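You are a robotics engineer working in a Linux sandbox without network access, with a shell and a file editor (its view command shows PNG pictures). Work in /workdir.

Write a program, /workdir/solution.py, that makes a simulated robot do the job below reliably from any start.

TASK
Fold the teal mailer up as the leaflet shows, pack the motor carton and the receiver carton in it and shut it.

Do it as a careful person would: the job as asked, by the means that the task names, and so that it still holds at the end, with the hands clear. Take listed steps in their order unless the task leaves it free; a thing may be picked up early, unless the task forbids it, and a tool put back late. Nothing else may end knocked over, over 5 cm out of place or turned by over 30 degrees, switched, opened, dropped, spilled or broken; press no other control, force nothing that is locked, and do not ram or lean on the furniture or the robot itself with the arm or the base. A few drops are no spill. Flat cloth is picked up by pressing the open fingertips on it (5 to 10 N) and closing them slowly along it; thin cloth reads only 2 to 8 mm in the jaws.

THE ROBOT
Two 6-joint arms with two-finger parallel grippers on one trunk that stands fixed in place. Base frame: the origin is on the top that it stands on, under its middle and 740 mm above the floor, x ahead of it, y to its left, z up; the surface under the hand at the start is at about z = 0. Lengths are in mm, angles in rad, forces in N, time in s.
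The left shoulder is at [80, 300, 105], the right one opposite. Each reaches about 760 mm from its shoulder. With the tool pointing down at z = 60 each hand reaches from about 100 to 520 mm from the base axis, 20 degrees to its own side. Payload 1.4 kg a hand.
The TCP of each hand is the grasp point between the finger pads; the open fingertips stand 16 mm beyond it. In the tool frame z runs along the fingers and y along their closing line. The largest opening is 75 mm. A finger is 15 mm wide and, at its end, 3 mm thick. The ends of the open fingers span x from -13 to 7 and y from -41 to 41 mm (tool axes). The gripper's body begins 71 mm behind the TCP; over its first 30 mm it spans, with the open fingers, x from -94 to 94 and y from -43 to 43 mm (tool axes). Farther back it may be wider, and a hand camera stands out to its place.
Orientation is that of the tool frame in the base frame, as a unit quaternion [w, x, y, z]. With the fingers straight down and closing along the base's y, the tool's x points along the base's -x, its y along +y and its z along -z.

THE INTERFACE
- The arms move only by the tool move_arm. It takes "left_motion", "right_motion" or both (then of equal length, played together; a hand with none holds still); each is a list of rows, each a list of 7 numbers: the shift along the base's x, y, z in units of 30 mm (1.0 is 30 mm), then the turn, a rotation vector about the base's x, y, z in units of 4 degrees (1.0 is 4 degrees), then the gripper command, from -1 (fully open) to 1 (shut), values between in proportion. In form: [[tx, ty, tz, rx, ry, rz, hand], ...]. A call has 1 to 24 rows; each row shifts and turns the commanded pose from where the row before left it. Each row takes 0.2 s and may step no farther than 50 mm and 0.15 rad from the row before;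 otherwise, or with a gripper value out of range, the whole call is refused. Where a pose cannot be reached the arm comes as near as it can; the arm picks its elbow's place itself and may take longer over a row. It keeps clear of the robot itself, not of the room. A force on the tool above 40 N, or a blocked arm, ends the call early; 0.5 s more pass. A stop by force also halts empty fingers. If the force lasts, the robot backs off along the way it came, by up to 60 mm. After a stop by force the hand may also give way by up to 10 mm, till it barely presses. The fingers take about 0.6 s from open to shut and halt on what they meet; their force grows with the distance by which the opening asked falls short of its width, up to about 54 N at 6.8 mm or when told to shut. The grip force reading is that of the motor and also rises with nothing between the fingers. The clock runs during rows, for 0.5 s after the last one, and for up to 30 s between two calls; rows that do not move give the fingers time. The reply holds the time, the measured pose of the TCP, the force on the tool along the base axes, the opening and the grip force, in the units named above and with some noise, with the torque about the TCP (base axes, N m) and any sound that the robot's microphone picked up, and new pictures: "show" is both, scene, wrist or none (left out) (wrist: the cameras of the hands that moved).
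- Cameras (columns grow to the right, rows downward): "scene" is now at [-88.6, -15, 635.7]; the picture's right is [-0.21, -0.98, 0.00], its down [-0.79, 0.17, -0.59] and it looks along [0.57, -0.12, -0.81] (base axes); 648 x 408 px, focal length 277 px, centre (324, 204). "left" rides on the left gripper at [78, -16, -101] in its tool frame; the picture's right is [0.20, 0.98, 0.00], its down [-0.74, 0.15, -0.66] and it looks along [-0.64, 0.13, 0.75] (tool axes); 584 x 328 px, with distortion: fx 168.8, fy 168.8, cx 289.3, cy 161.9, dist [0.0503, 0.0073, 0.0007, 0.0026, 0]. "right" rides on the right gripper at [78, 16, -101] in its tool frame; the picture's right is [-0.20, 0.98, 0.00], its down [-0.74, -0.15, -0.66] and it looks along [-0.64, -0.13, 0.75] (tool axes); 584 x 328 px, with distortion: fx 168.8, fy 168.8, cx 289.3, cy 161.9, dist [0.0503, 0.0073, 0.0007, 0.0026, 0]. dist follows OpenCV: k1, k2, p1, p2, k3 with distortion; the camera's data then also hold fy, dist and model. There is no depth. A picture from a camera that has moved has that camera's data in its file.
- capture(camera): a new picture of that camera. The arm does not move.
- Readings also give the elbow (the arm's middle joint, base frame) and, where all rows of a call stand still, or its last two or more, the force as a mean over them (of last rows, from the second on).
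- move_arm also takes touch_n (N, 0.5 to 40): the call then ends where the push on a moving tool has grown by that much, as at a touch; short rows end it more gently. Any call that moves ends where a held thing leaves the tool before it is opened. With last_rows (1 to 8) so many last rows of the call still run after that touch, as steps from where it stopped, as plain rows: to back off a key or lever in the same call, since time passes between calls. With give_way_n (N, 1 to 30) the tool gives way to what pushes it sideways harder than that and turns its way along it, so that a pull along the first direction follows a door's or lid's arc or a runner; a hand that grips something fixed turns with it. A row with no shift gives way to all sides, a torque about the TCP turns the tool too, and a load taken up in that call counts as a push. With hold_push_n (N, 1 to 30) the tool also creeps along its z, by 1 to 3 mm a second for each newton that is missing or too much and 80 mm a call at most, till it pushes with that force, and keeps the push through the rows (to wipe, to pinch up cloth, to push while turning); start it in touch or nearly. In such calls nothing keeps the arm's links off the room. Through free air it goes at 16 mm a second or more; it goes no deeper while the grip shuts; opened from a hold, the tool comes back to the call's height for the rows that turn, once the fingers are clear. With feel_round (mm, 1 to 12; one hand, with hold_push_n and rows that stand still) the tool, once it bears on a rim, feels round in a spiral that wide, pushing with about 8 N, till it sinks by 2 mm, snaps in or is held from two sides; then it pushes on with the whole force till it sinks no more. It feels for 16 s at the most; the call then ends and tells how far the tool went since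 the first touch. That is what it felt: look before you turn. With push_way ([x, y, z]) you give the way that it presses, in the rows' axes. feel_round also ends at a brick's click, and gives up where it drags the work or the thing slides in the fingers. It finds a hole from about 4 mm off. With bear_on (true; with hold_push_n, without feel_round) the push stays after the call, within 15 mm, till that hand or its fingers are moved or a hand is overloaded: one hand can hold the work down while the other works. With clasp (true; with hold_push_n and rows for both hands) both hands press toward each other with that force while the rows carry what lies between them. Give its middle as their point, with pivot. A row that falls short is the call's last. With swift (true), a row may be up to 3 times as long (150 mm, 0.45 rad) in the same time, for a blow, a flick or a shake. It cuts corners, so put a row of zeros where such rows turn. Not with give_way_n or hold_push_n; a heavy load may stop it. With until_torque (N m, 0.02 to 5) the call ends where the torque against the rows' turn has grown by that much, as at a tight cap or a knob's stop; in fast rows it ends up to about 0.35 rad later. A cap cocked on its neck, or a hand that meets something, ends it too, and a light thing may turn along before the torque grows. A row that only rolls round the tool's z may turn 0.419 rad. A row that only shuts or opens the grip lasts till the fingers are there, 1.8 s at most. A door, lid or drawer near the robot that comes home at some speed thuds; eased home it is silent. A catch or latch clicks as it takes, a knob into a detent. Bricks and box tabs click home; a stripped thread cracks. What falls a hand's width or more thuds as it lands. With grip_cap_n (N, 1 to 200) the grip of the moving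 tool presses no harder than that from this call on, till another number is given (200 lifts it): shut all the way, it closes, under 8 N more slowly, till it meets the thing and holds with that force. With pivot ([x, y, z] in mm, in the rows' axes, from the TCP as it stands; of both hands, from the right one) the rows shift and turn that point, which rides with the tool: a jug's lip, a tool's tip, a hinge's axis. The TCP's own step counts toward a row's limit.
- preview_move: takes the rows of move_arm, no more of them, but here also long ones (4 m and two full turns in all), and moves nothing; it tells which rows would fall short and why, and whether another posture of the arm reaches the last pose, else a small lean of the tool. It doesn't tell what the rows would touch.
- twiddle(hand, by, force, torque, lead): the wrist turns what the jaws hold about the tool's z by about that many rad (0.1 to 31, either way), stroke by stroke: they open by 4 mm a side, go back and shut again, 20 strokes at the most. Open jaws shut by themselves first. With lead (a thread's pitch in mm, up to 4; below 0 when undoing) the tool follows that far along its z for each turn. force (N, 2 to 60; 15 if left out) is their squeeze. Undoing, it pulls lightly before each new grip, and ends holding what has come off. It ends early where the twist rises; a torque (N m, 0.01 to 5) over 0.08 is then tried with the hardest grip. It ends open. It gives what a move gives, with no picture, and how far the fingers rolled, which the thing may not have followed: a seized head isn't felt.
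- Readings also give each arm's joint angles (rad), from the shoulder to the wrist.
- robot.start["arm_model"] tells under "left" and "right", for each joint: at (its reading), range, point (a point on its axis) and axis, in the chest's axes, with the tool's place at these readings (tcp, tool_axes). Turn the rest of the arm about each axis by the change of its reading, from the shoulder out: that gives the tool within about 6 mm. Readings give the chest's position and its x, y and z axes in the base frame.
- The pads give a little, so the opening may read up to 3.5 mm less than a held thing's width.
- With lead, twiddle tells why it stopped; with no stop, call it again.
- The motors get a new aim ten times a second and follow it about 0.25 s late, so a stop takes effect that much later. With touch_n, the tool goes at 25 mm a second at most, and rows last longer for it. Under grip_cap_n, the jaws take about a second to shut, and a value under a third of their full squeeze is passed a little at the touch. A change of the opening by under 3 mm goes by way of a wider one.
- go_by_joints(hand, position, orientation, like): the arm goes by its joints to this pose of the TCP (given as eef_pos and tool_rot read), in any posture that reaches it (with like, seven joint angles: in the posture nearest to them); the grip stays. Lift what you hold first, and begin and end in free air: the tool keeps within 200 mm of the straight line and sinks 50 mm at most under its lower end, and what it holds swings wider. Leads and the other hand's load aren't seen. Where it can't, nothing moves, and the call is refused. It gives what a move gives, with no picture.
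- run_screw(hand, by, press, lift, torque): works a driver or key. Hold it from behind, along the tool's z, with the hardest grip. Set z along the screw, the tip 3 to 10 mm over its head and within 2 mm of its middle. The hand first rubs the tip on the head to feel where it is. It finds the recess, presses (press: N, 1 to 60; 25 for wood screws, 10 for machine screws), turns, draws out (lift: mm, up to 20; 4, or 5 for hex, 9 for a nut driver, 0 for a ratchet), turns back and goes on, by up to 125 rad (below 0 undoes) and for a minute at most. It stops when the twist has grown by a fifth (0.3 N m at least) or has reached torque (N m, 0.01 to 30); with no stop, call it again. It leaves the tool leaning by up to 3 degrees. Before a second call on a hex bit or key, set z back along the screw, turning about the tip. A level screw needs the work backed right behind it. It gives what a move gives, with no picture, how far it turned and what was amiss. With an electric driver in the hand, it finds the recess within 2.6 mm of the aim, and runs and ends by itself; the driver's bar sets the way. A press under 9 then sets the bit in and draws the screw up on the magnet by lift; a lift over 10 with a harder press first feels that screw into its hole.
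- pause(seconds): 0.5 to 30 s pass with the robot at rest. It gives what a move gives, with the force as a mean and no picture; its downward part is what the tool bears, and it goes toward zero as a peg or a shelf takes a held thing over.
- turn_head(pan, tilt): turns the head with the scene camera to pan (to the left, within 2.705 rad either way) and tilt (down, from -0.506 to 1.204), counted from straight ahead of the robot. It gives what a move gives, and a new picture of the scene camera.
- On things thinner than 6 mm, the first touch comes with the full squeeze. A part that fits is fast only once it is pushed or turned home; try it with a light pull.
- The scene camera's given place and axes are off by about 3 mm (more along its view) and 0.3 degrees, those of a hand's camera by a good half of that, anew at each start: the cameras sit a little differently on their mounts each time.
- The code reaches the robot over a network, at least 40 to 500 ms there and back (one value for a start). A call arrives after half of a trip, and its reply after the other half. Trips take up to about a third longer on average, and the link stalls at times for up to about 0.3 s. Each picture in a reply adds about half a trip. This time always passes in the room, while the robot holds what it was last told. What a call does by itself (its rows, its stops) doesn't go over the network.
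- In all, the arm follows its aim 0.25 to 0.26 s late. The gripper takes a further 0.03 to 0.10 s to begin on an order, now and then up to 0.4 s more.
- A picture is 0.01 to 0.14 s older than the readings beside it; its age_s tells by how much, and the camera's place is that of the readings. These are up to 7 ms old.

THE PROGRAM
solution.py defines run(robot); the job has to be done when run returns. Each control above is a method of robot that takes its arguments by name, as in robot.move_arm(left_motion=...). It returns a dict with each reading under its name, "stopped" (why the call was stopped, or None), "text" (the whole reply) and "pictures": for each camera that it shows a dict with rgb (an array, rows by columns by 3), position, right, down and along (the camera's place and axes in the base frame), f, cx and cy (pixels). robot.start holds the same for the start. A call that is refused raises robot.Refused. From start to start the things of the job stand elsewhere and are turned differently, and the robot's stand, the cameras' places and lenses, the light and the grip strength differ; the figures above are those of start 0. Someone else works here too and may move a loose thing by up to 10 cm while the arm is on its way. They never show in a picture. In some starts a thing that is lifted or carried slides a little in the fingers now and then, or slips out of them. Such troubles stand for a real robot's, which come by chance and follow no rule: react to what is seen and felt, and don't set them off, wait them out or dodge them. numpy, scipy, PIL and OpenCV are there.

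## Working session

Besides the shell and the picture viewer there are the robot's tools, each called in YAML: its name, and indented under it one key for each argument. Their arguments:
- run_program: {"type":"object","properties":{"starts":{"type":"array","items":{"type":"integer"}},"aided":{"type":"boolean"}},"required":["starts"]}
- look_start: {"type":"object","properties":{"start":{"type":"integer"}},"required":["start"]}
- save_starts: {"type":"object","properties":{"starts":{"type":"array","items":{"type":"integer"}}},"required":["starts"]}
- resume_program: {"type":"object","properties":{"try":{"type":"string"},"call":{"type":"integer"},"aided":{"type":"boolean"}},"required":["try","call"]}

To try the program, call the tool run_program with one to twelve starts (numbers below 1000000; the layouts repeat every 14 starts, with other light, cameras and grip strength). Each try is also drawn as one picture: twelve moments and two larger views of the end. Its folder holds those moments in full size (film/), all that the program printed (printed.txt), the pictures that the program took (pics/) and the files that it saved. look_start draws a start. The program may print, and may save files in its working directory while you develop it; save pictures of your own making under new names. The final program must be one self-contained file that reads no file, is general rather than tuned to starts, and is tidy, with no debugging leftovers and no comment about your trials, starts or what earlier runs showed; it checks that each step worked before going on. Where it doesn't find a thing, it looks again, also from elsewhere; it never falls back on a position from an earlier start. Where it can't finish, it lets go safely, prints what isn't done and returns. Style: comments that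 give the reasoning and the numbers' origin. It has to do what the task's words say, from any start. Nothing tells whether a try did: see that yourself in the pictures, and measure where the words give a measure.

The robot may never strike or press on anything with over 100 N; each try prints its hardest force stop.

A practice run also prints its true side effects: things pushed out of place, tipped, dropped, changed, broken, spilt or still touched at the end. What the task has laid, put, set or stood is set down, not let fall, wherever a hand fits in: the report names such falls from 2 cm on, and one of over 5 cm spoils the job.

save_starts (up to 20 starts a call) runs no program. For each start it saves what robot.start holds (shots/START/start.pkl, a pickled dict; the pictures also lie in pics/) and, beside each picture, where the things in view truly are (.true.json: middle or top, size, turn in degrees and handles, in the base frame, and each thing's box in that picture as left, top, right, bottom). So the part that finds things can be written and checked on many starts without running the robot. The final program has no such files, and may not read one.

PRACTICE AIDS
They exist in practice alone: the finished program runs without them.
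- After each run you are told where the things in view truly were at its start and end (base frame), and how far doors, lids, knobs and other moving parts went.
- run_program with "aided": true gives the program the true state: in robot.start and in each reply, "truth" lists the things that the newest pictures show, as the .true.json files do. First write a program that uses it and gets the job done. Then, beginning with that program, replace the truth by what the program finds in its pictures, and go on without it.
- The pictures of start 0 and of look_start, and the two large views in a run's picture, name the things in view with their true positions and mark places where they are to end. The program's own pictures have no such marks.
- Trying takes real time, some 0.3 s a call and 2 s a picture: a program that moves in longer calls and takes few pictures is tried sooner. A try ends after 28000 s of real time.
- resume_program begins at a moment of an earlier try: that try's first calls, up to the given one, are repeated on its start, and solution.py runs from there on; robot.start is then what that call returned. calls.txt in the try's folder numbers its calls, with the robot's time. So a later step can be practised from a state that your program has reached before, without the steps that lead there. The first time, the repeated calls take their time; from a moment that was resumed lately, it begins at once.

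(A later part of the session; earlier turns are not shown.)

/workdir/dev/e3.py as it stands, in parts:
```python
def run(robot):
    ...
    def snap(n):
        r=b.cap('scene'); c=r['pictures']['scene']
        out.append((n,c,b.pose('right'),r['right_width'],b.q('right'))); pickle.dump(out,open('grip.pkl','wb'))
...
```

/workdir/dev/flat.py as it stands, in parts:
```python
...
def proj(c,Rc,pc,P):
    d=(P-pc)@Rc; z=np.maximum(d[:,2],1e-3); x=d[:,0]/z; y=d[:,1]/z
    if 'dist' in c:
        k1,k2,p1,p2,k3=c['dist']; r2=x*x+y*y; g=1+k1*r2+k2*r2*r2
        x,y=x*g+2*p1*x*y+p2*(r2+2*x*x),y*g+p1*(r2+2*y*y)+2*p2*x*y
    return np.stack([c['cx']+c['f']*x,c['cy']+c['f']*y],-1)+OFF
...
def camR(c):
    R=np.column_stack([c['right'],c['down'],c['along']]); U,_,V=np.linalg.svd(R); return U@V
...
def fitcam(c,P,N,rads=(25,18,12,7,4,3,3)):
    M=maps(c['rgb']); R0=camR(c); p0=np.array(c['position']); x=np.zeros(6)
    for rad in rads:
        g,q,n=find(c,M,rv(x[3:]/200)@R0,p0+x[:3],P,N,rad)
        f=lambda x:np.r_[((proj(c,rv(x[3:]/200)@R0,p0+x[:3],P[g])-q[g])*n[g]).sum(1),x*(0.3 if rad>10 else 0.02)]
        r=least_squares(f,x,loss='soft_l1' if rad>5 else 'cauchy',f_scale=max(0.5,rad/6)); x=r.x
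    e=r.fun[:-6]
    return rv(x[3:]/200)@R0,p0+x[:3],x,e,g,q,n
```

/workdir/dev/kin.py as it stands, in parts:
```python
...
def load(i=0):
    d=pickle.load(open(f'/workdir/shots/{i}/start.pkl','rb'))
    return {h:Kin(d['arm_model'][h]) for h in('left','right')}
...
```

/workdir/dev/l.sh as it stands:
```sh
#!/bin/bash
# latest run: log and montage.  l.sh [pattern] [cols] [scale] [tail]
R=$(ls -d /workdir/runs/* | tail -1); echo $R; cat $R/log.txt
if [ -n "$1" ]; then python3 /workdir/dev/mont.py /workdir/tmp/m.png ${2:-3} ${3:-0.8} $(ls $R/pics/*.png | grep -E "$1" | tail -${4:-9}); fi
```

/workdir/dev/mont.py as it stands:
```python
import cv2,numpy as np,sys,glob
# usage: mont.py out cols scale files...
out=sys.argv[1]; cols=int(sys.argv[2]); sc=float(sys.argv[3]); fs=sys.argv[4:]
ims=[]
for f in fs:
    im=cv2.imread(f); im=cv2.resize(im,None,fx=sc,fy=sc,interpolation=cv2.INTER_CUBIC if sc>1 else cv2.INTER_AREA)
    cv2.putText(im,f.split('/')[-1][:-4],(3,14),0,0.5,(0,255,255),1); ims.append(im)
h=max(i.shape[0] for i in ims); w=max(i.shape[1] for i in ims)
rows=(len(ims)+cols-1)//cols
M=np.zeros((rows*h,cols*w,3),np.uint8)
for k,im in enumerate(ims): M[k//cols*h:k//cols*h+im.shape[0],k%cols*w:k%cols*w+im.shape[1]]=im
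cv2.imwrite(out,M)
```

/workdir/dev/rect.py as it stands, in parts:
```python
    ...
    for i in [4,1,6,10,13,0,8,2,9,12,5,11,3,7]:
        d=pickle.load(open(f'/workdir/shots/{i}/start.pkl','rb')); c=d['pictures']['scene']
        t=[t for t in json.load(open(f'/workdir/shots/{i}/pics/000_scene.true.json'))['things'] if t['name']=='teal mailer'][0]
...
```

resume_program:
  try: "020_start6"
  call: 1
  aided: true

```text
start 6: the program ran to its end; ended at 25 s after 11 calls; force stops 0; side effects: none; picture: runs/022_start6/film.png
truly, at the start (base frame, mm): teal mailer middle [261.0, -83.0, 2.0], turned 99.0 degrees; motor carton middle [277.0, -357.0, 10.0], turned -53.0 degrees; teal mailer inside top [257.0, -84.0, 3.0], turned 99.0 degrees; receiver carton middle [250.0, 218.0, 9.0], turned -4.0 degrees; teal mailer left inner wall middle [288.0, -262.0, 2.0], turned to -0.0 degrees (shut 90.0, open 0.0); teal mailer left front ear middle [353.0, -171.0, 2.0], turned to -0.0 degrees (shut 90.0, open 0.0); teal mailer left wall top middle [283.0, -229.0, 2.0], turned to -0.0 degrees (shut 90.0, open 0.0); teal mailer left outer wall middle [278.0, -196.0, 2.0], turned to -0.0 degrees (shut 90.0, open 0.0); teal mailer left back ear middle [199.0, -195.0, 2.0], turned to 0.0 degrees (shut 90.0, open 0.0); teal mailer front wall middle [339.0, -71.0, 2.0], turned to 0.0 degrees (shut 90.0, open 0.0); teal mailer right inner wall middle [233.0, 96.0, 2.0], turned to -0.0 degrees (shut 90.0, open 0.0); teal mailer right front ear middle [322.0, 29.0, 2.0], turned to -0.0 degrees (shut 90.0, open 0.0); teal mailer right wall top middle [238.0, 63.0, 2.0], turned to -0.0 degrees (shut 90.0, open 0.0); teal mailer left lid wing middle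 [120.0, -200.0, 2.0], turned to 0.0 degrees (shut 90.0, open 0.0); teal mailer back wall middle [182.0, -95.0, 2.0], turned to -0.0 degrees (shut 90.0, open 0.0); teal mailer right outer wall middle [243.0, 30.0, 2.0], turned to -0.0 degrees (shut 90.0, open 0.0)
truly, at the end (base frame, mm): teal mailer middle [261.0, -83.0, 2.0], turned 99.0 degrees; motor carton middle [277.0, -357.0, 10.0], turned -53.0 degrees; teal mailer inside top [257.0, -84.0, 3.0], turned 99.0 degrees; receiver carton middle [250.0, 218.0, 9.0], turned -4.0 degrees; teal mailer right inner wall middle [233.0, 96.0, 2.0], turned to -0.0 degrees (shut 90.0, open 0.0); teal mailer right front ear middle [322.0, 29.0, 2.0], turned to -0.0 degrees (shut 90.0, open 0.0); teal mailer right wall top middle [238.0, 63.0, 2.0], turned to -0.0 degrees (shut 90.0, open 0.0); teal mailer right outer wall middle [243.0, 30.0, 2.0], turned to -0.0 degrees (shut 90.0, open 0.0); teal mailer right back ear middle [168.0, 5.0, 2.0], turned to 0.0 degrees (shut 90.0, open 0.0); teal mailer front wall middle [339.0, -71.0, 2.0], turned to 0.0 degrees (shut 90.0, open 0.0)
truly, parts that move: teal mailer left inner wall turns from 90 (shut) to 0 (open) degrees: -0 at the start, -0 to -0 on the way, -0 at the end; teal mailer left front ear turns from 90 (shut) to 0 (open) degrees: -0 at the start, -0 to -0 on the way, -0 at the end; teal mailer left wall top turns from 90 (shut) to 0 (open) degrees: -0 at the start, -0 to -0 on the way, -0 at the end; teal mailer left outer wall turns from 90 (shut) to 0 (open) degrees: -0 at the start, -0 to -0 on the way, -0 at the end; teal mailer left back ear turns from 90 (shut) to 0 (open) degrees: 0 at the start, 0 to 0 on the way, 0 at the end; teal mailer front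 wall turns from 90 (shut) to 0 (open) degrees: 0 at the start, 0 to 0 on the way, 0 at the end; teal mailer right inner wall turns from 90 (shut) to 0 (open) degrees: -0 at the start, -0 to -0 on the way, -0 at the end; teal mailer right front ear turns from 90 (shut) to 0 (open) degrees: -0 at the start, -0 to -0 on the way, -0 at the end
```

```bash
cd /workdir/dev; ./l.sh | tail -12; python3 t.py
```

```text
/workdir/runs/022_start6
#2 r tip [ 118.3 -134.4  251.9] err [-0.7  2.9  1.9] F [0.7 0.6 0.4] w 75.1
#3 r tip [ 56.9 130.  451.8] err [-2.4  4.8  1.8] F [1.6 2.1 0.6] w 75.1
#4 r tip [-100.6  215.1  495.9] err [-1.4  4.   5.9] F [0.6 4.3 0.7] w 75.1
     [261.0, -83.0, 2.0] 99.0 0 
#6 r tip [-102.3  215.6  496.5] err [-3.1  4.5  6.5] F [0.5 5.1 0.9] w 0.0
     [261.0, -83.0, 2.0] 99.0 0 
#8 r tip [-101.8  213.7  491.8] err [-2.6  2.6  1.8] F [-0.5  0.7 -0.2] w 0.0
     [261.0, -83.0, 2.0] 99.0 0 
#10 r tip [-101.   213.2  491. ] err [-1.8  2.1  1. ] F [-0.5  0.9  0. ] w 75.1
     [261.0, -83.0, 2.0] 99.0 0 
-1 75.1 [-50. 259. -95.]
1 0.0 [-51. 258. -93.]
1 0.0 [-262.  -48.  -93.]
-1 75.1 [-263.  -48.  -92.]
```

View /workdir/tmp/m.png

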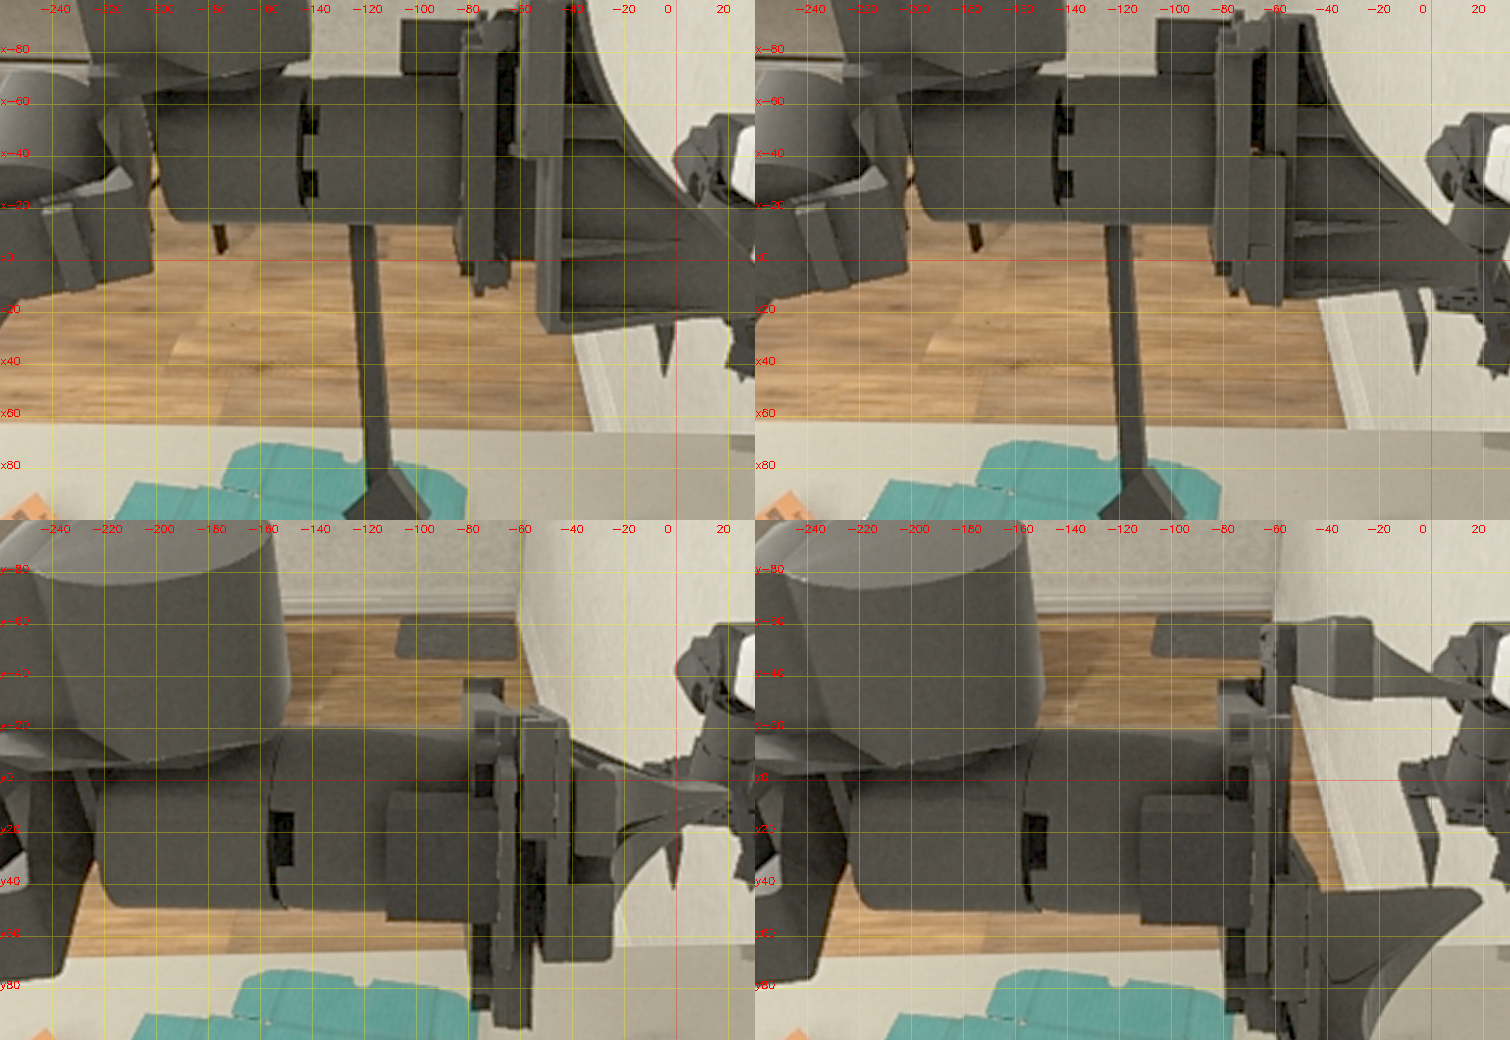

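```bash
cd /workdir/dev; cat > t.py <<'E'
import pickle,glob,cv2,numpy as np,json
from flat import *
ims=[]
for i in range(14):
    d=pickle.load(open(f'/workdir/shots/{i}/start.pkl','rb')); c=d['pictures']['scene']
    s=0.36
    yy,xx=np.meshgrid(np.arange(500,-560,-1/s),np.arange(520,-160,-1/s))
    P=np.c_[xx.ravel(),yy.ravel(),0*xx.ravel()]
    q=proj(c,camR(c),np.array(c['position']),P).reshape(*xx.shape,2).astype(np.float32)
    im=cv2.remap(c['rgb'][...,::-1].copy(),q[...,0],q[...,1],cv2.INTER_AREA)
    T={}
    for f in glob.glob(f'/workdir/shots/{i}/pics/*.true.json'):
        for t in json.load(open(f))['things']: T[t['name']]=t
    px=lambda p:(int((500-p[1])*s),int((520-p[0])*s))
    for x in (305,355,405): cv2.line(im,px((x,500)),px((x,440)),(0,255,255),1)
    for p in ((0,0),(60,300),(60,-300)): cv2.circle(im,px(p),3,(0,0,255),-1)
    m=T['teal mailer']; cv2.putText(im,str(i),(3,14),0,0.5,(0,255,255),2)
    print(i,m['centre'][:2],m['yaw']-90,[(T[n]['centre'][:2],T[n]['yaw']) if n in T else None for n in('receiver carton','motor carton')],np.round(c['position']))
    ims.append(im)
ims+=[ims[0]*0]*2
cv2.imwrite('/workdir/tmp/m.png',np.vstack([np.hstack(ims[i:i+4]) for i in range(0,16,4)]))
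E
python3 t.py
```

```text
0 [169.0, -106.0] 6.0 [([247.0, 138.0], -79.0), ([164.0, -414.0], 34.0)] [-89. -15. 636.]
1 [231.0, -61.0] -3.0 [([197.0, 214.0], -83.0), ([257.0, -393.0], 126.0)] [-94. -18. 630.]
2 [168.0, -101.0] 22.0 [([6.0, 126.0], -68.0), ([224.0, -439.0], -119.0)] [-106.  -17.  620.]
3 [175.0, -112.0] -37.0 [([257.0, 241.0], -106.0), ([293.0, -361.0], -180.0)] [-99. -12. 624.]
4 [282.0, -81.0] -35.0 [([308.0, 159.0], 37.0), ([251.0, -448.0], -119.0)] [-97. -22. 628.]
5 [183.0, -43.0] -11.0 [([253.0, 306.0], 109.0), ([268.0, -310.0], -176.0)] [-98.  -2. 624.]
6 [261.0, -83.0] 9.0 [([250.0, 218.0], -4.0), ([277.0, -357.0], -53.0)] [-101.  -22.  625.]
7 [168.0, -59.0] -29.0 [([101.0, 179.0], 1.0), ([264.0, -241.0], -136.0)] [-88.   9. 635.]
8 [206.0, -107.0] 5.0 [([1.0, 131.0], 98.0), ([228.0, -418.0], 145.0)] [-112.  -31.  620.]
9 [197.0, -100.0] 37.0 [([170.0, 207.0], -2.0), ([221.0, -440.0], -150.0)] [-100.  -14.  624.]
10 [226.0, -113.0] 16.0 [([222.0, 181.0], -170.0), ([203.0, -392.0], 64.0)] [-91. -11. 632.]
11 [190.0, -40.0] -6.0 [([37.0, 153.0], 164.0), ([250.0, -351.0], -55.0)] [-95.   5. 627.]
12 [149.0, -77.0] 8.0 [([193.0, 229.0], 131.0), ([210.0, -409.0], -162.0)] [-88.  -2. 634.]
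13 [195.0, -122.0] 12.0 [([89.0, 165.0], 155.0), ([192.0, -415.0], 43.0)] [-106.  -14.  619.]
```

View /workdir/tmp/m.png

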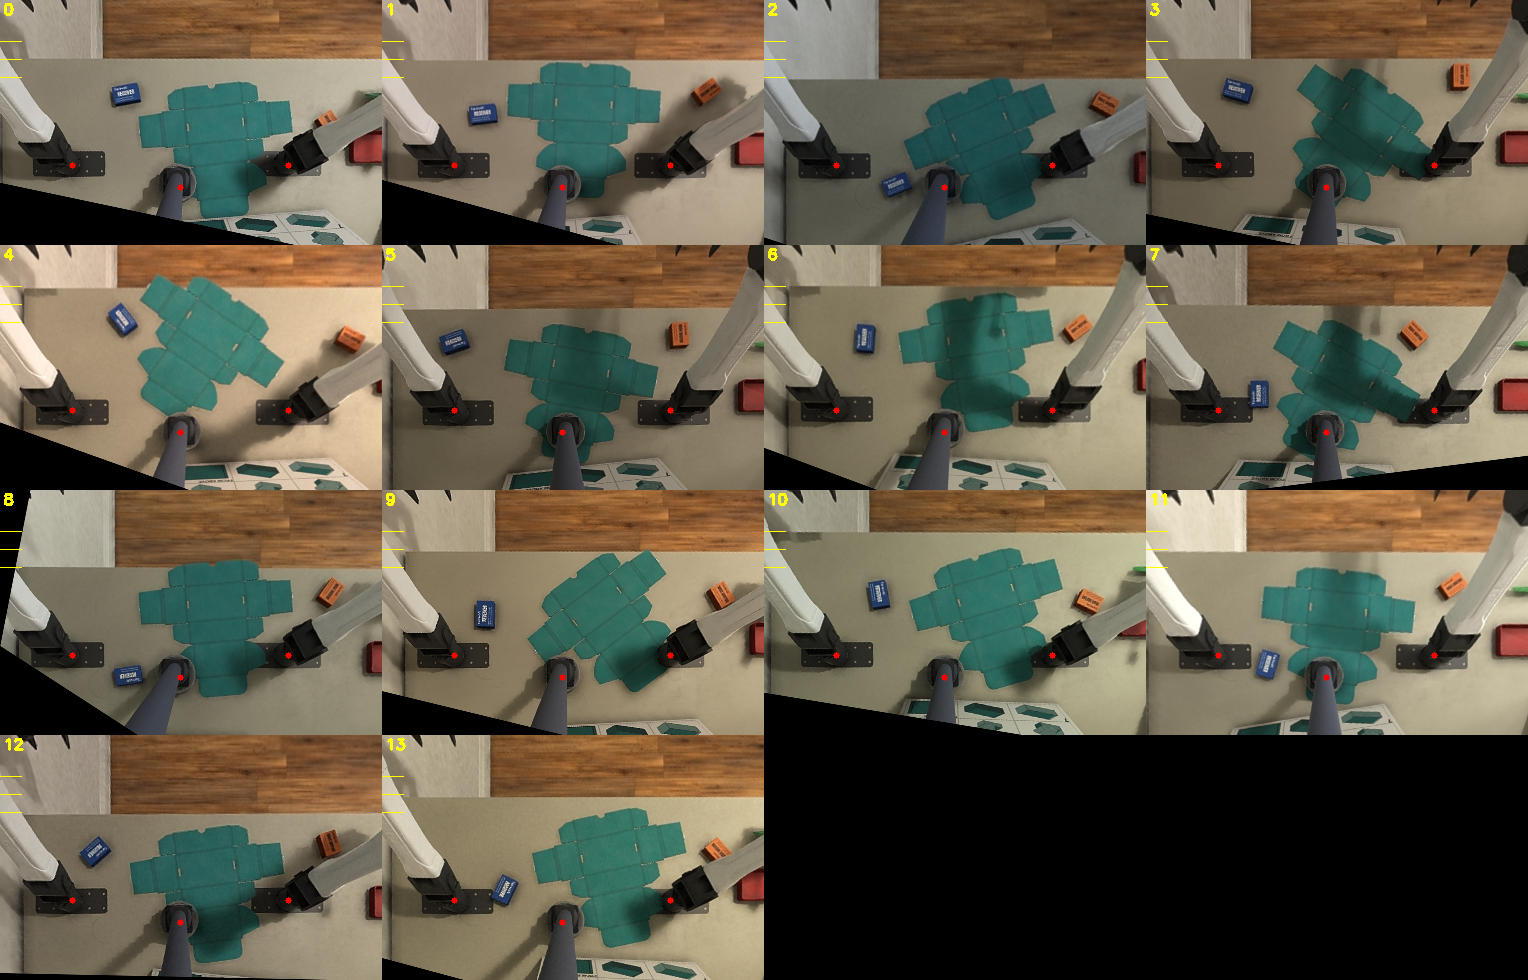

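```bash
cd /workdir/dev; for g in osmesa egl; do MUJOCO_GL=$g timeout 60 python3 -c "
import mujoco
m=mujoco.MjModel.from_xml_string('<mujoco><worldbody><light pos=\"0 0 1\"/><geom size=\".1\"/></worldbody></mujoco>');d=mujoco.MjData(m);mujoco.mj_forward(m,d)
r=mujoco.Renderer(m,100,100);r.update_scene(d);print('$g',r.render().mean())" 2>&1 | tail -1; done; which gcc g++ cc; python3 -c "import numba" 2>&1 | tail -1; python3 - <<'E'
import pickle
am,h=pickle.load(open('/workdir/runs/019_start6/hist.pkl','rb'))
print(h[-1]['r']['text'][:1800]); print([t for t in h[-1]['truth'].values() if 'lid' in t['name'] or 'tuck' in t['name']])
E
```

```text
AttributeError: 'NoneType' object has no attribute 'glGetError'
AttributeError: 'NoneType' object has no attribute 'eglQueryString'
ModuleNotFoundError: No module named 'numba'
t: 84.6
left_eef_pos: [265.6, -25.1, 17.6]
left_tool_rot: [0.11, 0.456, 0.868, -0.164]
left_contact_force: [-1.3, 0.8, 13.1]
left_moment: [-0.02, -0.03, 0.0]
left_width: 0.0
left_grip_force: 39.0
left_joint angles: [0.922, 0.354, 0.0, 1.85, 0.592, 1.368, -0.012]
left_elbow: [127.9, 210.9, 353.0]
right_eef_pos: [356.1, -198.9, 45.0]
right_tool_rot: [-0.01, -0.072, 0.994, 0.088]
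right_contact_force: [0.4, 1.1, -1.8]
right_moment: [0.04, -0.04, 0.0]
right_width: 20.1
right_grip_force: 0.0
right_joint angles: [0.225, 0.353, 0.0, 1.74, 1.042, 1.395, 0.082]
right_elbow: [167.9, -274.9, 353.1]
right joints allow a turn about the tool's z of: [2.094, -2.269]
chest position: [-0.1, 0.1, 104.8]
chest axes: [[1.0, 0.0, 0.0001], [0.0, 1.0, 0.0], [-0.0001, 0.0, 1.0]]
head pan, tilt: [0.0, 1.201]
[{'name': 'teal mailer left lid wing', 'centre': [120.0, -200.0, 2.0], 'handles': [[114.0, -223.0, 2.0]], 'moves': 'turns', 'axis': [-0.99, -0.15, 0.0], 'pivot': [118.0, -178.0, 2.0], 'now': 0.0, 'shut_open': [90.0, 0.0], 'n': 1}, {'name': 'teal mailer lid', 'centre': [105.0, -108.0, 2.0], 'moves': 'turns', 'axis': [-0.15, 0.99, 0.0], 'pivot': [152.0, -100.0, 2.0], 'now': -0.0, 'shut_open': [90.0, 0.0], 'n': 18}, {'name': 'teal mailer right lid wing', 'centre': [91.0, -15.0, 2.0], 'handles': [[78.0, 6.0, 2.0]], 'moves': 'turns', 'axis': [0.99, 0.15, 0.0], 'pivot': [95.0, -36.0, 2.0], 'now': 0.0, 'shut_open': [90.0, 0.0], 'n': 18}]which: no gcc in (/usr/local/sbin:/usr/local/bin:/usr/sbin:/usr/bin:/sbin:/bin)
which: no g++ in (/usr/local/sbin:/usr/local/bin:/usr/sbin:/usr/bin:/sbin:/bin)
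which: no cc in (/usr/local/sbin:/usr/local/bin:/usr/sbin:/usr/bin:/sbin:/bin)
```

```bash
mkdir -p /workdir/src; cd /workdir/src; cat > a_core.py <<'E'
import cv2
import numpy as np
from scipy.ndimage import map_coordinates
from scipy.optimize import least_squares
from scipy.spatial.transform import Rotation

HANDS = ("left", "right")
OTHER = {"left": "right", "right": "left"}
SIGN = {"left": 1, "right": -1}
UP = np.array([0.0, 0.0, 1.0])


class GiveUp(Exception):
    """A step could not be completed."""


# --------------------------------------------------------------------------- geometry

def unit(v):
    v = np.asarray(v, float)
    return v / np.linalg.norm(v)


def turn(v):
    """Rotation matrix of a rotation vector (rad)."""
    x, y, z = v
    a = np.sqrt(x * x + y * y + z * z)
    K = np.array([[0, -z, y], [z, 0, -x], [-y, x, 0]], float)
    if a < 1e-9:
        return np.eye(3) + K
    return np.eye(3) + np.sin(a) / a * K + (1 - np.cos(a)) / a ** 2 * K @ K


def turn_deg(axis, angle):
    return turn(np.asarray(axis, float) * np.radians(angle))


def turn_between(A, B):
    """Rotation vector that takes the axes A to the axes B."""
    return Rotation.from_matrix(B @ A.T).as_rotvec()


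def orthonormal(M):
    U, _, V = np.linalg.svd(M)
    return U @ V


def sind(a):
    return np.sin(np.radians(a))


def cosd(a):
    return np.cos(np.radians(a))


def wrap(a):
    return (a + 180) % 360 - 180


def attitude(cam, roll=0, pitch=0):
    """Tool axes for a hand that points down.

    cam is the bearing of the hand's camera side (the tool's x, the straight side of the fingers).
    pitch leans the hand's top toward that side; roll then leans it toward the bearing cam - 90.
    The closing line stays in the upright plane square to cam.
    """
    down = np.diag([1.0, -1.0, -1.0])
    return turn_deg(UP, cam) @ turn_deg([1, 0, 0], roll) @ turn_deg([0, 1, 0], pitch) @ down


class Way:
    """A way point: the place midway between the fingertips, the tool's axes, the opening, and the
    force that the tips are to press with. What is None stays as it was."""

    def __init__(self, tip=None, R=None, width=None, force=None):
        self.tip = None if tip is None else np.asarray(tip, float)
        self.R = R
        self.width = width
        self.force = None if force is None else np.asarray(force, float)

    def after(self, last):
        pick = lambda a, b: b if a is None else a
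        return Way(pick(self.tip, last.tip), pick(self.R, last.R),
                   pick(self.width, last.width), pick(self.force, last.force))


# --------------------------------------------------------------------------- arms

TIP = 16.0                      # fingertips beyond the TCP
OPEN = 75.0
JOINTS = [0, 1, 3, 4, 5, 6]     # the third of the seven readings is a dummy
# Joint stiffness (N m/rad) and the lag that friction causes (rad), both from the difference
# between commanded and measured joint angles under known loads and in free motion.
STIFFNESS = np.array([80.0, 80.0, 80.0, 10.0, 10.0, 10.0])
FRICTION_LAG = np.radians([0.25, 0.6, 0.65, 0.65, 0.5, 0.3])


class Arm:
    """One arm's kinematics. The true joint angles are the readings plus `offset`."""

    def __init__(self, model, chest):
        self.at = np.array(model["at"])[JOINTS]
        self.limits = np.array(model["range"])[JOINTS]
        self.points = np.array(model["point"])[JOINTS] + chest
        self.axes = np.array([unit(a) for a in np.array(model["axis"])[JOINTS]])
        self.tcp = np.array(model["tcp"]) + chest
        self.R = orthonormal(np.array(model["tool_axes"]).T)
        self.offset = np.zeros(6)

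    def chain(self, q):
        """TCP, tool axes, and each joint's point and axis at the joint angles q."""
        R, t = np.eye(3), np.zeros(3)
        points, axes = np.empty((6, 3)), np.empty((6, 3))
        for i in range(6):
            points[i], axes[i] = R @ self.points[i] + t, R @ self.axes[i]
            R = R @ turn(self.axes[i] * (q[i] - self.at[i]))
            t = points[i] - R @ self.points[i]
        return R @ self.tcp + t, R @ self.R, points, axes

    def pose(self, q):
        return self.chain(q)[:2]

    def solve(self, p, R, q, margin=None):
        """Joint angles for a TCP pose, starting from q, and the error left (mm; 150 mm a rad).
        With a margin the readings stay that far within their limits."""
        q = np.array(q, float)
        for _ in range(50):
            now, R_now, points, axes = self.chain(q)
            error = np.r_[p - now, 150 * turn_between(R_now, R)]
            if np.abs(error).max() < 0.02:
                break
            J = np.vstack([np.cross(axes, now - points).T, 150 * axes.T])
            step = np.linalg.solve(J.T @ J + 25 * np.eye(6), J.T @ error)
            q = q + step * min(1, 0.4 / np.abs(step).max())
            if margin is not None:
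                q = np.clip(q, self.limits[:, 0] + self.offset + margin, self.limits[:, 1] + self.offset - margin)
        return q, np.linalg.norm(error)

    def levers(self, q):
        """Joint torque (N m) for each newton at the fingertips: 6 x 3."""
        p, R, points, axes = self.chain(q)
        return np.cross(axes, p + TIP * R[:, 2] - points) / 1000


class Hands:
    """Moves the fingertips along way points in true coordinates.

    The joints are soft, so each row's command is the wanted posture plus what friction and the
    wanted contact force will take away from it.
    """

    def __init__(self, robot):
        self.robot = robot
        self.reading = dict(robot.start)
        chest = np.array(self.reading["chest position"])
        self.arm = {h: Arm(robot.start["arm_model"][h], chest) for h in HANDS}
        self.command = {h: self.read_pose(h) for h in HANDS}
        self.heading = {h: np.zeros(6) for h in HANDS}      # each joint's last direction, -1 to 1
        self.goal = {h: Way(self.tip(h), self.pose(h)[1], OPEN, np.zeros(3)) for h in HANDS}

    def joints(self, h):
        return np.array(self.reading[h + "_joint angles"])[JOINTS]

    def read_pose(self, h):
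        w, x, y, z = self.reading[h + "_tool_rot"]
        return np.array(self.reading[h + "_eef_pos"]), Rotation.from_quat([x, y, z, w]).as_matrix()

    def fine_joints(self, h):
        """The pose reading has more digits than the joint readings."""
        return self.arm[h].solve(*self.read_pose(h), self.joints(h))[0]

    def pose(self, h):
        return self.arm[h].pose(self.fine_joints(h) + self.arm[h].offset)

    def tip(self, h):
        p, R = self.pose(h)
        return p + TIP * R[:, 2]

    def width(self, h):
        return self.reading[h + "_width"]

    def force(self, h):
        """The force that the fingertips exert, from how far the joints lag behind their command."""
        arm, q = self.arm[h], self.fine_joints(h)
        lag = arm.solve(*self.command[h], q)[0] - q - self.heading[h] * FRICTION_LAG
        doubt = STIFFNESS * FRICTION_LAG
        return np.linalg.lstsq(arm.levers(q) / doubt[:, None], STIFFNESS * lag / doubt, rcond=None)[0]

    def take(self, reply):
        self.reading.update(reply)
        return reply

    def plan(self, h, ways, step):
        """Cuts the way into rows. Each is (commanded pose, goal, joint headings)."""
        arm, last, heading = self.arm[h], self.goal[h], self.heading[h]
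        q = arm.solve(last.tip - TIP * last.R[:, 2], last.R, self.joints(h) + arm.offset, 0.02)[0]
        rows = []
        for way in ways:
            way = way.after(last)
            spin = turn_between(last.R, way.R)
            count = int(np.ceil(max(1e-6, np.linalg.norm(way.tip - last.tip) / step,
                                    np.linalg.norm(spin) / min(0.115, 0.012 * step),
                                    np.linalg.norm(way.force - last.force) / 4)))
            for k in np.arange(1, count + 1) / count:
                goal = Way(last.tip + k * (way.tip - last.tip), turn(k * spin) @ last.R, way.width,
                           last.force + k * (way.force - last.force))
                before = q
                q, miss = arm.solve(goal.tip - TIP * goal.R[:, 2], goal.R, q, 0.02)
                if miss > 1:
                    self.out_of_reach(h, goal, miss, q)
                heading = np.clip(heading + (q - before) / np.radians(0.05), -1, 1)
                aim = q - arm.offset + heading * FRICTION_LAG + arm.levers(q) @ goal.force / STIFFNESS
                aim = np.clip(aim, arm.limits[:, 0] + 0.003, arm.limits[:, 1] - 0.003)
                rows.append((arm.pose(aim), goal, heading))
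            last = way
        return rows

    def out_of_reach(self, h, goal, miss, q):
        pass

    def go(self, moves, step=35, rest=0, **options):
        """moves maps each hand to a way point or a list of them; step is mm a row (0.2 s)."""
        plans = {h: self.plan(h, w if isinstance(w, list) else [w], step) for h, w in moves.items()}
        count = max(map(len, plans.values())) + rest
        rows, last = [], dict(self.command)
        for i in range(count):
            now = {h: plan[min(i, len(plan) - 1)] for h, plan in plans.items()}
            steps = {h: np.r_[now[h][0][0] - last[h][0], turn_between(last[h][1], now[h][0][1])] for h in now}
            # The interface allows 50 mm and 0.15 rad a row; a longer one is split.
            parts = int(np.ceil(max(max(np.linalg.norm(s[:3]) / 49, np.linalg.norm(s[3:]) / 0.147, 1e-6)
                                    for s in steps.values())))
            for k in np.arange(1, parts + 1) / parts:
                rows.append({h: (s / parts, (last[h][0] + k * s[:3], turn(k * s[3:]) @ last[h][1]), *now[h][1:])
                             for h, s in steps.items()})
            last.update({h: now[h][0] for h in now})
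        for i in range(0, len(rows), 24):
            if not self.send(rows[i:i + 24], options):
                return False
        return True

    def send(self, rows, options):
        motion = {h + "_motion": [[*map(float, row[h][0][:3] / 30), *map(float, np.degrees(row[h][0][3:]) / 4),
                                   float(1 - 2 * row[h][2].width / OPEN)] for row in rows] for h in rows[0]}
        reply = self.take(self.robot.move_arm(**motion, **options))
        for h in rows[0]:
            _, self.command[h], self.goal[h], self.heading[h] = rows[-1][h]
        if reply["stopped"] or any("out of reach" in key for key in reply):
            for h in rows[0]:
                self.command[h], self.heading[h] = self.read_pose(h), np.zeros(6)
                self.goal[h] = Way(self.tip(h), self.pose(h)[1], self.goal[h].width, np.zeros(3))
            return False
        return True


class Frame:
    """The mailer's frame as one hand sees it: origin under the middle of the base, u toward the
    lid, v toward that hand's own side, z up. Both hands can so share one description of a move."""

    def __init__(self, place, hand):
        self.origin = np.array([place[0], place[1], 0.0])
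        self.yaw, self.sign = place[2], SIGN[hand]
        self.axes = turn_deg(UP, self.yaw) @ np.diag([1.0, self.sign, 1.0])

    def point(self, p):
        return self.origin + self.axes @ np.asarray(p, float)

    def local(self, p):
        return self.axes.T @ (p - self.origin)

    def way(self, p, pose, width, force=(0, 0, 0), finger=None):
        """pose is (cam, roll, pitch) or the tool's axes. With finger, p is the tip of the finger
        that lies toward that direction."""
        R = attitude(*pose) if len(np.shape(pose)) == 1 else pose
        R = self.axes @ R @ np.diag([1.0, self.sign, 1.0])
        tip = self.point(p)
        if finger is not None:
            tip = tip - np.sign(R[:, 1] @ self.axes @ finger) * width / 2 * R[:, 1]
        return Way(tip, R, width, self.axes @ np.asarray(force, float))
E
cd /workdir/dev; cat > sim.py <<'E'
import os,sys,pickle,numpy as np,mujoco,cv2
from scipy.spatial import ConvexHull
from scipy.spatial.transform import Rotation as Rot
sys.path.insert(0,'/workdir/src')
from a_core import Arm,turn,turn_between,JOINTS
# box frame here: u toward lid, v left.  name:(parent,hinge point,axis,polygon)
def panels():
    P={}
    rect=lambda u0,u1,v0,v1:[(u0,v0),(u1,v0),(u1,v1),(u0,v1)]
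    P['base']=(None,(0,0),None,rect(-49,49,-83,83),0)
    P['front']=('base',(-49,0),(0,1,0),rect(-109.5,-49,-80,80),160)
    P['back']=('base',(49,0),(0,-1,0),rect(49,110,-80,80),160)
    P['lid']=('back',(110,0),(0,-1,0),rect(110,203.5,-72.5,72.5),145)
    h=[(203.5,67.3),(238,67),(247,64),(253.5,58.5),(257.5,51),(259,42)]
    P['tuck']=('lid',(203.5,0),(0,-1,0),h+[(u,-v) for u,v in h[::-1]],134)
    for n,s in(('L',1),('R',-1)):
        m=lambda pts:[(u,s*v) for u,v in pts]
        ear=[(52,80),(107.3,80),(106,99),(91.5,124.3),(57,124.3),(52.5,120)]
        P[n+'fe']=('front',(0,s*79.7),(s,0,0),m([(-u,v) for u,v in ear]),55)
        P[n+'be']=('back',(0,s*79.7),(s,0,0),m(ear),55)
        P[n+'out']=('base',(0,s*83.3),(s,0,0),m(rect(-49.8,49.8,83.3,144.3)),98)
        P[n+'top']=(n+'out',(0,s*144.3),(s,0,0),m(rect(-45.8,45.8,144.3,151)),92)
        P[n+'in']=(n+'top',(0,s*151),(s,0,0),m([(-45.8,151),(45.8,151),(42.8,209.8),(-42.8,209.8)]),92)
        P[n+'wing']=('lid',(0,s*71.4),(s,0,0),m([(113,71.5),(115,80.8),(118.6,90.5),(125.3,100.5),(132.6,108.5),(146.6,119.8),(154.3,124),(179,124),(197.5,72.5)]),85)
    return P
PAN=panels()
MY=0.85; MU=0.4
f3=lambda v:' '.join(f'{x/1000:.6f}' for x in np.ravel(v))
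def cyl(a,b,r,n=10):
    a=np.array(a,float);b=np.array(b,float);d=b-a;d/=np.linalg.norm(d);e=np.cross(d,[.3,.5,.8]);e/=np.linalg.norm(e);f=np.cross(d,e)
    return np.array([p+r*(np.cos(t)*e+np.sin(t)*f) for p in(a,b) for t in np.arange(n)*2*np.pi/n])
def box(x0,x1,y0,y1,z0,z1): return np.array([(x,y,z) for x in(x0,x1) for y in(y0,y1) for z in(z0,z1)],float)
SEC=[(15.5,-4,3,3),(0,-13,7,6),(-15,-28,7,11),(-30,-48,8,17),(-45,-88,8,23),(-65,-90,10,25)]
class Sim:
    class Refused(Exception): pass
    def __init__(s,place=(230,0,0),edge=305,cartons=((220,330,0),(220,-380,0)),err=None,start=6,angles=None):
        d0=pickle.load(open(f'/workdir/shots/{start}/start.pkl','rb')); s.am=d0['arm_model']
        s.arm={h:Arm(s.am[h],np.array([0,0,105.])) for h in('left','right')}
        s.err=err or {h:np.zeros(6) for h in s.arm}
        s.mesh={}; A=[]
        def G(name,V,col,extra=''):
            s.mesh[name]=(np.array(V,float),col); A.append(f'<mesh name="{name}" vertex="{f3(V)}"/>')
            return f'<geom name="{name}" type="mesh" mesh="{name}" {extra}/>'
        W=G('table',box(-300,edge,-700,450,-30,0),(190,205,210),'friction="1" contype="1" conaffinity="14"')+G('pole',cyl((0,0,40),(0,0,500),20),(120,90,90),'contype="1" conaffinity="14"')
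        act=''
        for h,a in s.arm.items():
            ct='contype="2" conaffinity="13"' if h=='left' else 'contype="4" conaffinity="11"'
            T=lambda V:a.tcp+np.asarray(V,float)@a.R.T; pt,ax=a.points,a.axes; sg=-1 if h=='left' else 1
            out=-a.R[:,0]; k=(70,70,70); wh=(225,225,225)
            geo=[[('l1',cyl(pt[0]*[1,1,0]+[0,0,25],pt[1]+[-10,0,30],48),k)],[('l2',cyl(pt[1],pt[2],33),wh)],[('l3',cyl(pt[2]+[0,0,50],pt[3],26),wh),('el',cyl(pt[2]+[0,-40,20],pt[2]+[0,40,20],55),k)],
             [('l4',cyl(pt[3]-ax[3]*40,pt[3]+ax[3]*40,32),k),('m5',cyl(T([-72,0,-175]),T([-132,0,-175]),36),k)],[('m6',cyl(T([-44,0,-143]),T([-44,0,-200]),29),k)],
             [('body',cyl(T([-44,0,-80]),T([-44,0,-143]),29),k),('rail',T(box(-92,12,-43,43,-83,-65)),k),('mot',T(box(-90,-70,-18,18,-106,-83)),k),('stalk',cyl(T([-20,0,-119]),T([85,16*sg,-114]),7,6),k),('cam',T(cyl([78,16*sg,-101],[96,19*sg,-122],19,6)),k)]]
            x=''
            for i in range(6):
                x+=f'<body name="{h}{i}" gravcomp="1"><inertial pos="{f3(pt[min(i+1,5)])}" mass="{[.5,1,1,.4,.4,.5][i]}" diaginertia=".002 .002 .002"/><joint name="{h}{i}" pos="{f3(pt[i])}" axis="{f3(ax[i]*1000)}" ref="{a.at[i]}" armature="{[.03,.03,.03,.004,.004,.004][i]}" damping="{[5,5,5,1,1,1][i]}" frictionloss="{[.35,.84,.9,.11,.087,.05][i]}" solreffriction="0.004 1" solimpfriction="0.99 0.999 0.001"/>'
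                for n,V,c in geo[i]: x+=G(h+'_'+n,V,c,ct)
                act+=f'<position name="{h}{i}" joint="{h}{i}" kp="{[80,80,80,10,10,10][i]}"/>'
            for n,y in(('a',1),('b',-1)):
                x+=f'<body name="{h}f{n}" gravcomp="1"><inertial pos="{f3(a.tcp)}" mass=".1" diaginertia="1e-4 1e-4 1e-4"/><joint name="{h}f{n}" type="slide" axis="{f3(a.R[:,1]*y*1000)}" armature="0.5" damping="120"/>'
                for j in range(5):
                    V=[(xx,y*yy,z-(1.5 if j==0 and z>10 else 0)) for z,x0,x1,t in SEC[j:j+2] for xx in(x0,x1) for yy in(0.6,t+0.6)]
                    x+=G(f'{h}_f{n}{j}',T(V),(60,60,60),ct+' friction="0.3"')
                x+=G(f'{h}_pad{n}',T([(xx,y*yy,z) for z,x0,x1 in((15.7,-4,3),(-20,-22,7)) for xx in(x0,x1) for yy in(0,2.5)]),(30,30,140),ct+' friction="1.1" priority="2" condim="4"')+'</body>'
                act+=f'<position name="{h}f{n}" joint="{h}f{n}" kp="16000" forcerange="-54 54"/>'
            W+=x+'</body>'*6
        def pan(n):
            par,hp,axis,poly,wid=PAN[n]; V=[(u,v,z) for u,v in poly for z in(0,3)]
            x=f'<body name="{n}"'+(f' pos="{f3([place[0],place[1],0])}" euler="0 0 {np.radians(place[2])}"><freejoint name="box"/>' if par is None else f'><joint name="{n}" pos="{f3([*hp,1.5])}" axis="{f3(np.array(axis)*1000)}" range="-1.6 3.08" armature="2e-5" damping="{wid*1.5e-5}" frictionloss="{0.1*MY*wid/1000}"/>')
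            x+=G(n,V,(150,160,30),f'density="170" friction="{MU}" priority="1" contype="8" conaffinity="15"')
            return x+''.join(pan(c) for c in PAN if PAN[c][0]==n)+'</body>'
        W+=pan('base')
        for n,c,sz,col in(('receiver',cartons[0],(35,23,17),(200,90,30)),('motor',cartons[1],(31,22,20),(40,120,240))):
            W+=f'<body name="{n}" pos="{f3([c[0],c[1],c[3] if len(c)>3 else 0])}" euler="0 0 {np.radians(c[2])}"><freejoint/>'+G(n,box(-sz[0],sz[0],-sz[1],sz[1],0,sz[2]),col,'mass="0.04" friction="0.4" priority="1" contype="8" conaffinity="15"')+'</body>'
        ex=''.join(f'<exclude body1="{n}out" body2="{n}in"/>' for n in 'LR')
        eq=''.join(f'<joint joint1="{h}fa" joint2="{h}fb" solref="0.004 1"/>' for h in s.arm)
        xml=f'<mujoco><compiler angle="radian"/><option timestep="0.002" integrator="implicitfast" cone="elliptic" impratio="20"><flag multiccd="enable"/></option><default><geom solref="0.004 1" solimp="0.98 0.999 0.001"/></default><asset>{"".join(A)}</asset><worldbody>{W}</worldbody><contact>{ex}</contact><equality>{eq}</equality><actuator>{act}</actuator></mujoco>'
        s.m=m=mujoco.MjModel.from_xml_string(xml); s.d=d=mujoco.MjData(m)
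        s.hn=[n for n in PAN if PAN[n][0]]; s.hj=np.array([m.joint(n).id for n in s.hn]); s.hq=m.jnt_qposadr[s.hj]; s.My=np.array([MY*PAN[n][4]/1000 for n in s.hn]); s.peak=np.zeros(len(s.hn)); s.low=np.zeros(len(s.hn))
        for n,a in (angles or {}).items(): i=s.hn.index(n); d.qpos[s.hq[i]]=np.radians(a); s.peak[i]=np.radians(a)/0.53
        s.qa={h:[m.joint(f'{h}{i}').qposadr[0] for i in range(6)] for h in s.arm}; s.ua={h:[m.actuator(f'{h}{i}').id for i in range(6)] for h in s.arm}
        s.cq={}; s.cmd={}; s.w={}
        for h,a in s.arm.items():
            s.cq[h]=a.at.copy(); s.cmd[h]=a.pose(a.at); s.w[h]=75.; d.qpos[s.qa[h]]=a.at+s.err[h]; d.ctrl[s.ua[h]]=a.at+s.err[h]
            for n in 'ab': d.joint(f'{h}f{n}').qpos=.0375; d.actuator(f'{h}f{n}').ctrl=.0375
        s.faces={}
        for n,(V,c) in s.mesh.items():
            Hh=ConvexHull(V); fs={}
            for sim,e in zip(Hh.simplices,Hh.equations): fs.setdefault(tuple(np.round(e,2)),set()).update(sim)
            out=[]
            for e,idx in fs.items():
                idx=list(idx); nrm=np.array(e[:3]); Q=V[idx]-V[idx].mean(0); a=Q[0]/np.linalg.norm(Q[0]); out.append((np.array(idx)[np.argsort(np.arctan2(Q@np.cross(nrm,a),Q@a))],nrm))
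            s.faces[n]=out
        s.gn=[m.geom(i).name for i in range(m.ngeom)]; s.frames=[]; s.touch={}; s.latched={'L':False,'R':False}; s.cap=54
        s.advance(0.3,{}); s.start=dict(s.reply(),arm_model=s.am)
    def crease(s):
        q=s.d.qpos[s.hq]; s.peak=np.maximum(s.peak,q); y=np.radians(10)
        rest=np.clip((s.peak-y)*1.0,0,0.53*s.peak); k=s.My*np.minimum(1+0.1*s.peak,9)/np.maximum(s.peak-rest,y)
        s.m.jnt_stiffness[s.hj]=k; s.m.qpos_spring[s.hq]=rest
        for n in 'LR':
            i=[s.hn.index(n+x) for x in('out','top','in')]
            if not s.latched[n] and abs(q[i[0]]-1.57)<.15 and q[i[1]]+q[i[2]]>3.06: s.latched[n]=True; s.touch['click '+n]=1
            if s.latched[n]: s.m.jnt_stiffness[s.hj[i]]=2; s.m.qpos_spring[s.hq[i]]=1.571
    def advance(s,T,tg):
        d=s.d; n=int(T/0.01+.5); u0=d.ctrl.copy(); u1=u0.copy(); f=np.zeros(6)
        for h,q in tg.items(): u1[s.ua[h]]=q+s.err[h]
        for i in range(n):
            for h in s.arm:
                d.ctrl[s.ua[h]]=(u0+(u1-u0)*(i+1)/n)[s.ua[h]]
                for c in 'ab': a=d.actuator(f'{h}f{c}'); a.ctrl+=np.clip((s.w[h]/2000 if s.w[h]>0.1 else -.0034)-a.ctrl,-.000625,.000625)
            s.crease(); mujoco.mj_step(s.m,d,5)
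            if i%5==4:
                F={}
                for j,(a,b) in enumerate(d.contact.geom):
                    a,b=sorted((s.gn[a],s.gn[b]),key=lambda x:'_' not in x)
                    if '_' in a:
                        mujoco.mj_contactForce(s.m,d,j,f); k=(a[0]+a[a.index('_'):]).replace('pada','pad').replace('padb','pad').replace('_fa','_f').replace('_fb','_f')+'/'+b; F[k]=F.get(k,0)+f[0]
                for k,v in F.items(): s.touch[k]=max(s.touch.get(k,0),v)
    def place(s):
        b=s.d.body('base'); R=b.xmat.reshape(3,3); return np.array([*b.xpos[:2]*1000,np.degrees(np.arctan2(R[1,0],R[0,0]))]),np.degrees(np.arccos(min(1,R[2,2])))
    def angles(s): return dict(zip(s.hn,np.degrees(s.d.qpos[s.hq])))
    def reply(s):
        r={'stopped':None,'text':'','t':s.d.time,'chest position':[0,0,105.],'pictures':{}}
        for h,a in s.arm.items():
            q=s.d.qpos[s.qa[h]]-s.err[h]; p,R=a.pose(q); x,y,z,w=Rot.from_matrix(R).as_quat()
            r.update({h+'_eef_pos':p,h+'_tool_rot':[w,x,y,z],h+'_joint angles':[q[0],q[1],0,*q[2:]],h+'_width':max(0,round(2000*s.d.joint(h+'fa').qpos[0],1))})
        return r
    def move_arm(s,left_motion=None,right_motion=None,grip_cap_n=None,**kw):
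        M={h:v for h,v in(('left',left_motion),('right',right_motion)) if v}
        for h in M:
            if grip_cap_n:
                for c in 'ab': s.m.actuator(f'{h}f{c}').forcerange=np.array([-1,1])*min(54,grip_cap_n)
        for i in range(len(next(iter(M.values())))):
            for h,rows in M.items():
                r=np.array(rows[i]); p,R=s.cmd[h]; s.cmd[h]=(p+30*r[:3],turn(np.radians(4*r[3:6]))@R); s.cq[h]=s.arm[h].solve(*s.cmd[h],s.cq[h])[0]; s.w[h]=(1-r[6])*37.5
            s.advance(0.2,{h:s.cq[h] for h in M}); s.snap()
        s.advance(0.3,{}); s.snap(); return s.reply()
    def turn_head(s,**k): return s.reply()
    def capture(s,**k): return s.reply()
    def pause(s,seconds): s.advance(seconds,{}); return s.reply()
    def snap(s): s.frames.append((s.d.time,s.d.xpos.copy()*1000,s.d.xmat.copy()))
    def save(s): return (s.d.qpos.copy(),s.d.ctrl.copy(),s.d.time,s.peak.copy(),dict(s.latched),dict(s.cq),dict(s.cmd),dict(s.w))
    def load(s,x):
        s.d.qpos[:],s.d.ctrl[:],s.d.time,s.peak,s.latched,s.cq,s.cmd,s.w=x; s.crease(); mujoco.mj_forward(s.m,s.d); s.start=dict(s.reply(),arm_model=s.am)
    def render(s,fr,az,el,c=(230,0,70),sc=1.0,size=(380,300),hide=()):
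        t,xp,xm=fr; al=-np.array([np.cos(np.radians(el))*np.cos(np.radians(az)),np.cos(np.radians(el))*np.sin(np.radians(az)),np.sin(np.radians(el))]); ri=np.array([-np.sin(np.radians(az)),np.cos(np.radians(az)),0]); dn=np.cross(al,ri); C=np.array([ri,dn,al])
        w,h=size; im=np.full((h,w,3),255,np.uint8); Z=np.full((h,w),1e9); L=np.array([-.4,.3,.85])
        for n,(V,col) in s.mesh.items():
            if n=='pole' or n[-3:] in('_l1','_l2','_el','_l3') or any(n.startswith(x) for x in hide): continue
            b=s.m.geom(n).bodyid[0]; R=xm[b].reshape(3,3); X=(V@R.T+xp[b]-c)@C.T*sc+[w/2,h/2,0]
            for idx,nr in s.faces[n]:
                nw=R@nr; nc=C@nw
                if nc[2]>-0.02: continue
                Q=X[idx]; x0,y0=np.maximum(np.floor(Q[:,:2].min(0)).astype(int),0); x1,y1=np.minimum(np.ceil(Q[:,:2].max(0)).astype(int)+1,[w,h])
                if x1<=x0 or y1<=y0: continue
                mk=np.zeros((y1-y0,x1-x0),np.uint8); pts=np.round((Q[:,:2]-[x0,y0])*16).astype(np.int32); cv2.fillConvexPoly(mk,pts,1,8,4); cv2.polylines(mk,[pts],True,2,1,8,4)
                yy,xx=np.mgrid[y0:y1,x0:x1]; z=np.clip(Q[0,2]-(nc[0]*(xx-Q[0,0])+nc[1]*(yy-Q[0,1]))/nc[2],Q[:,2].min(),Q[:,2].max()); k=(mk>0)&(z<Z[y0:y1,x0:x1]); Z[y0:y1,x0:x1][k]=z[k]
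                cc=np.clip(np.array(col)*(0.85+0.35*(nw@L))+25,0,255); im[y0:y1,x0:x1][k]=cc; im[y0:y1,x0:x1][k&(mk==2)]=cc*0.6
        cv2.putText(im,f'{t:.1f}',(2,12),0,0.45,(0,0,255),1); return im
    def film(s,times,views,out='/workdir/tmp/m.png',cols=4,**k):
        T=np.array([f[0] for f in s.frames]); ims=[s.render(s.frames[np.abs(T-t).argmin()],*v,**k) for t in times for v in views]
        ims+=[ims[0]*0]*(-len(ims)%cols); cv2.imwrite(out,np.vstack([np.hstack(ims[i:i+cols]) for i in range(0,len(ims),cols)]))
if __name__=='__main__':
    import time
    s=Sim(); t=time.time(); s.move_arm(left_motion=[[-.3,-.7,0,0,0,0,1]]*10); print(time.time()-t,s.place(),s.angles(),s.touch); s.film([2.6],[(180,40),(90,5)],cols=2,sc=0.8)
E
python3 sim.py
```

```text
0.2727510929107666 (array([ 2.30019172e+02, -4.56573206e-05,  2.66888843e-05]), np.float64(0.09163363980976036)) {'front': np.float64(-0.012556547981395402), 'back': np.float64(-0.6823655699862937), 'lid': np.float64(-0.729086881280528), 'tuck': np.float64(-0.08491779621947206), 'Lfe': np.float64(-0.019088382160576078), 'Lbe': np.float64(0.0912588556451746), 'Lout': np.float64(-0.10202810717183804), 'Ltop': np.float64(0.04687027971187512), 'Lin': np.float64(0.05016838802398594), 'Lwing': np.float64(-0.049814448491256824), 'Rfe': np.float64(-0.018698503869429776), 'Rbe': np.float64(0.09124583777710966), 'Rout': np.float64(-0.07585714695266366), 'Rtop': np.float64(0.023118563224780005), 'Rin': np.float64(0.020194795833527977), 'Rwing': np.float64(-0.04981443627523367)} {}
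```

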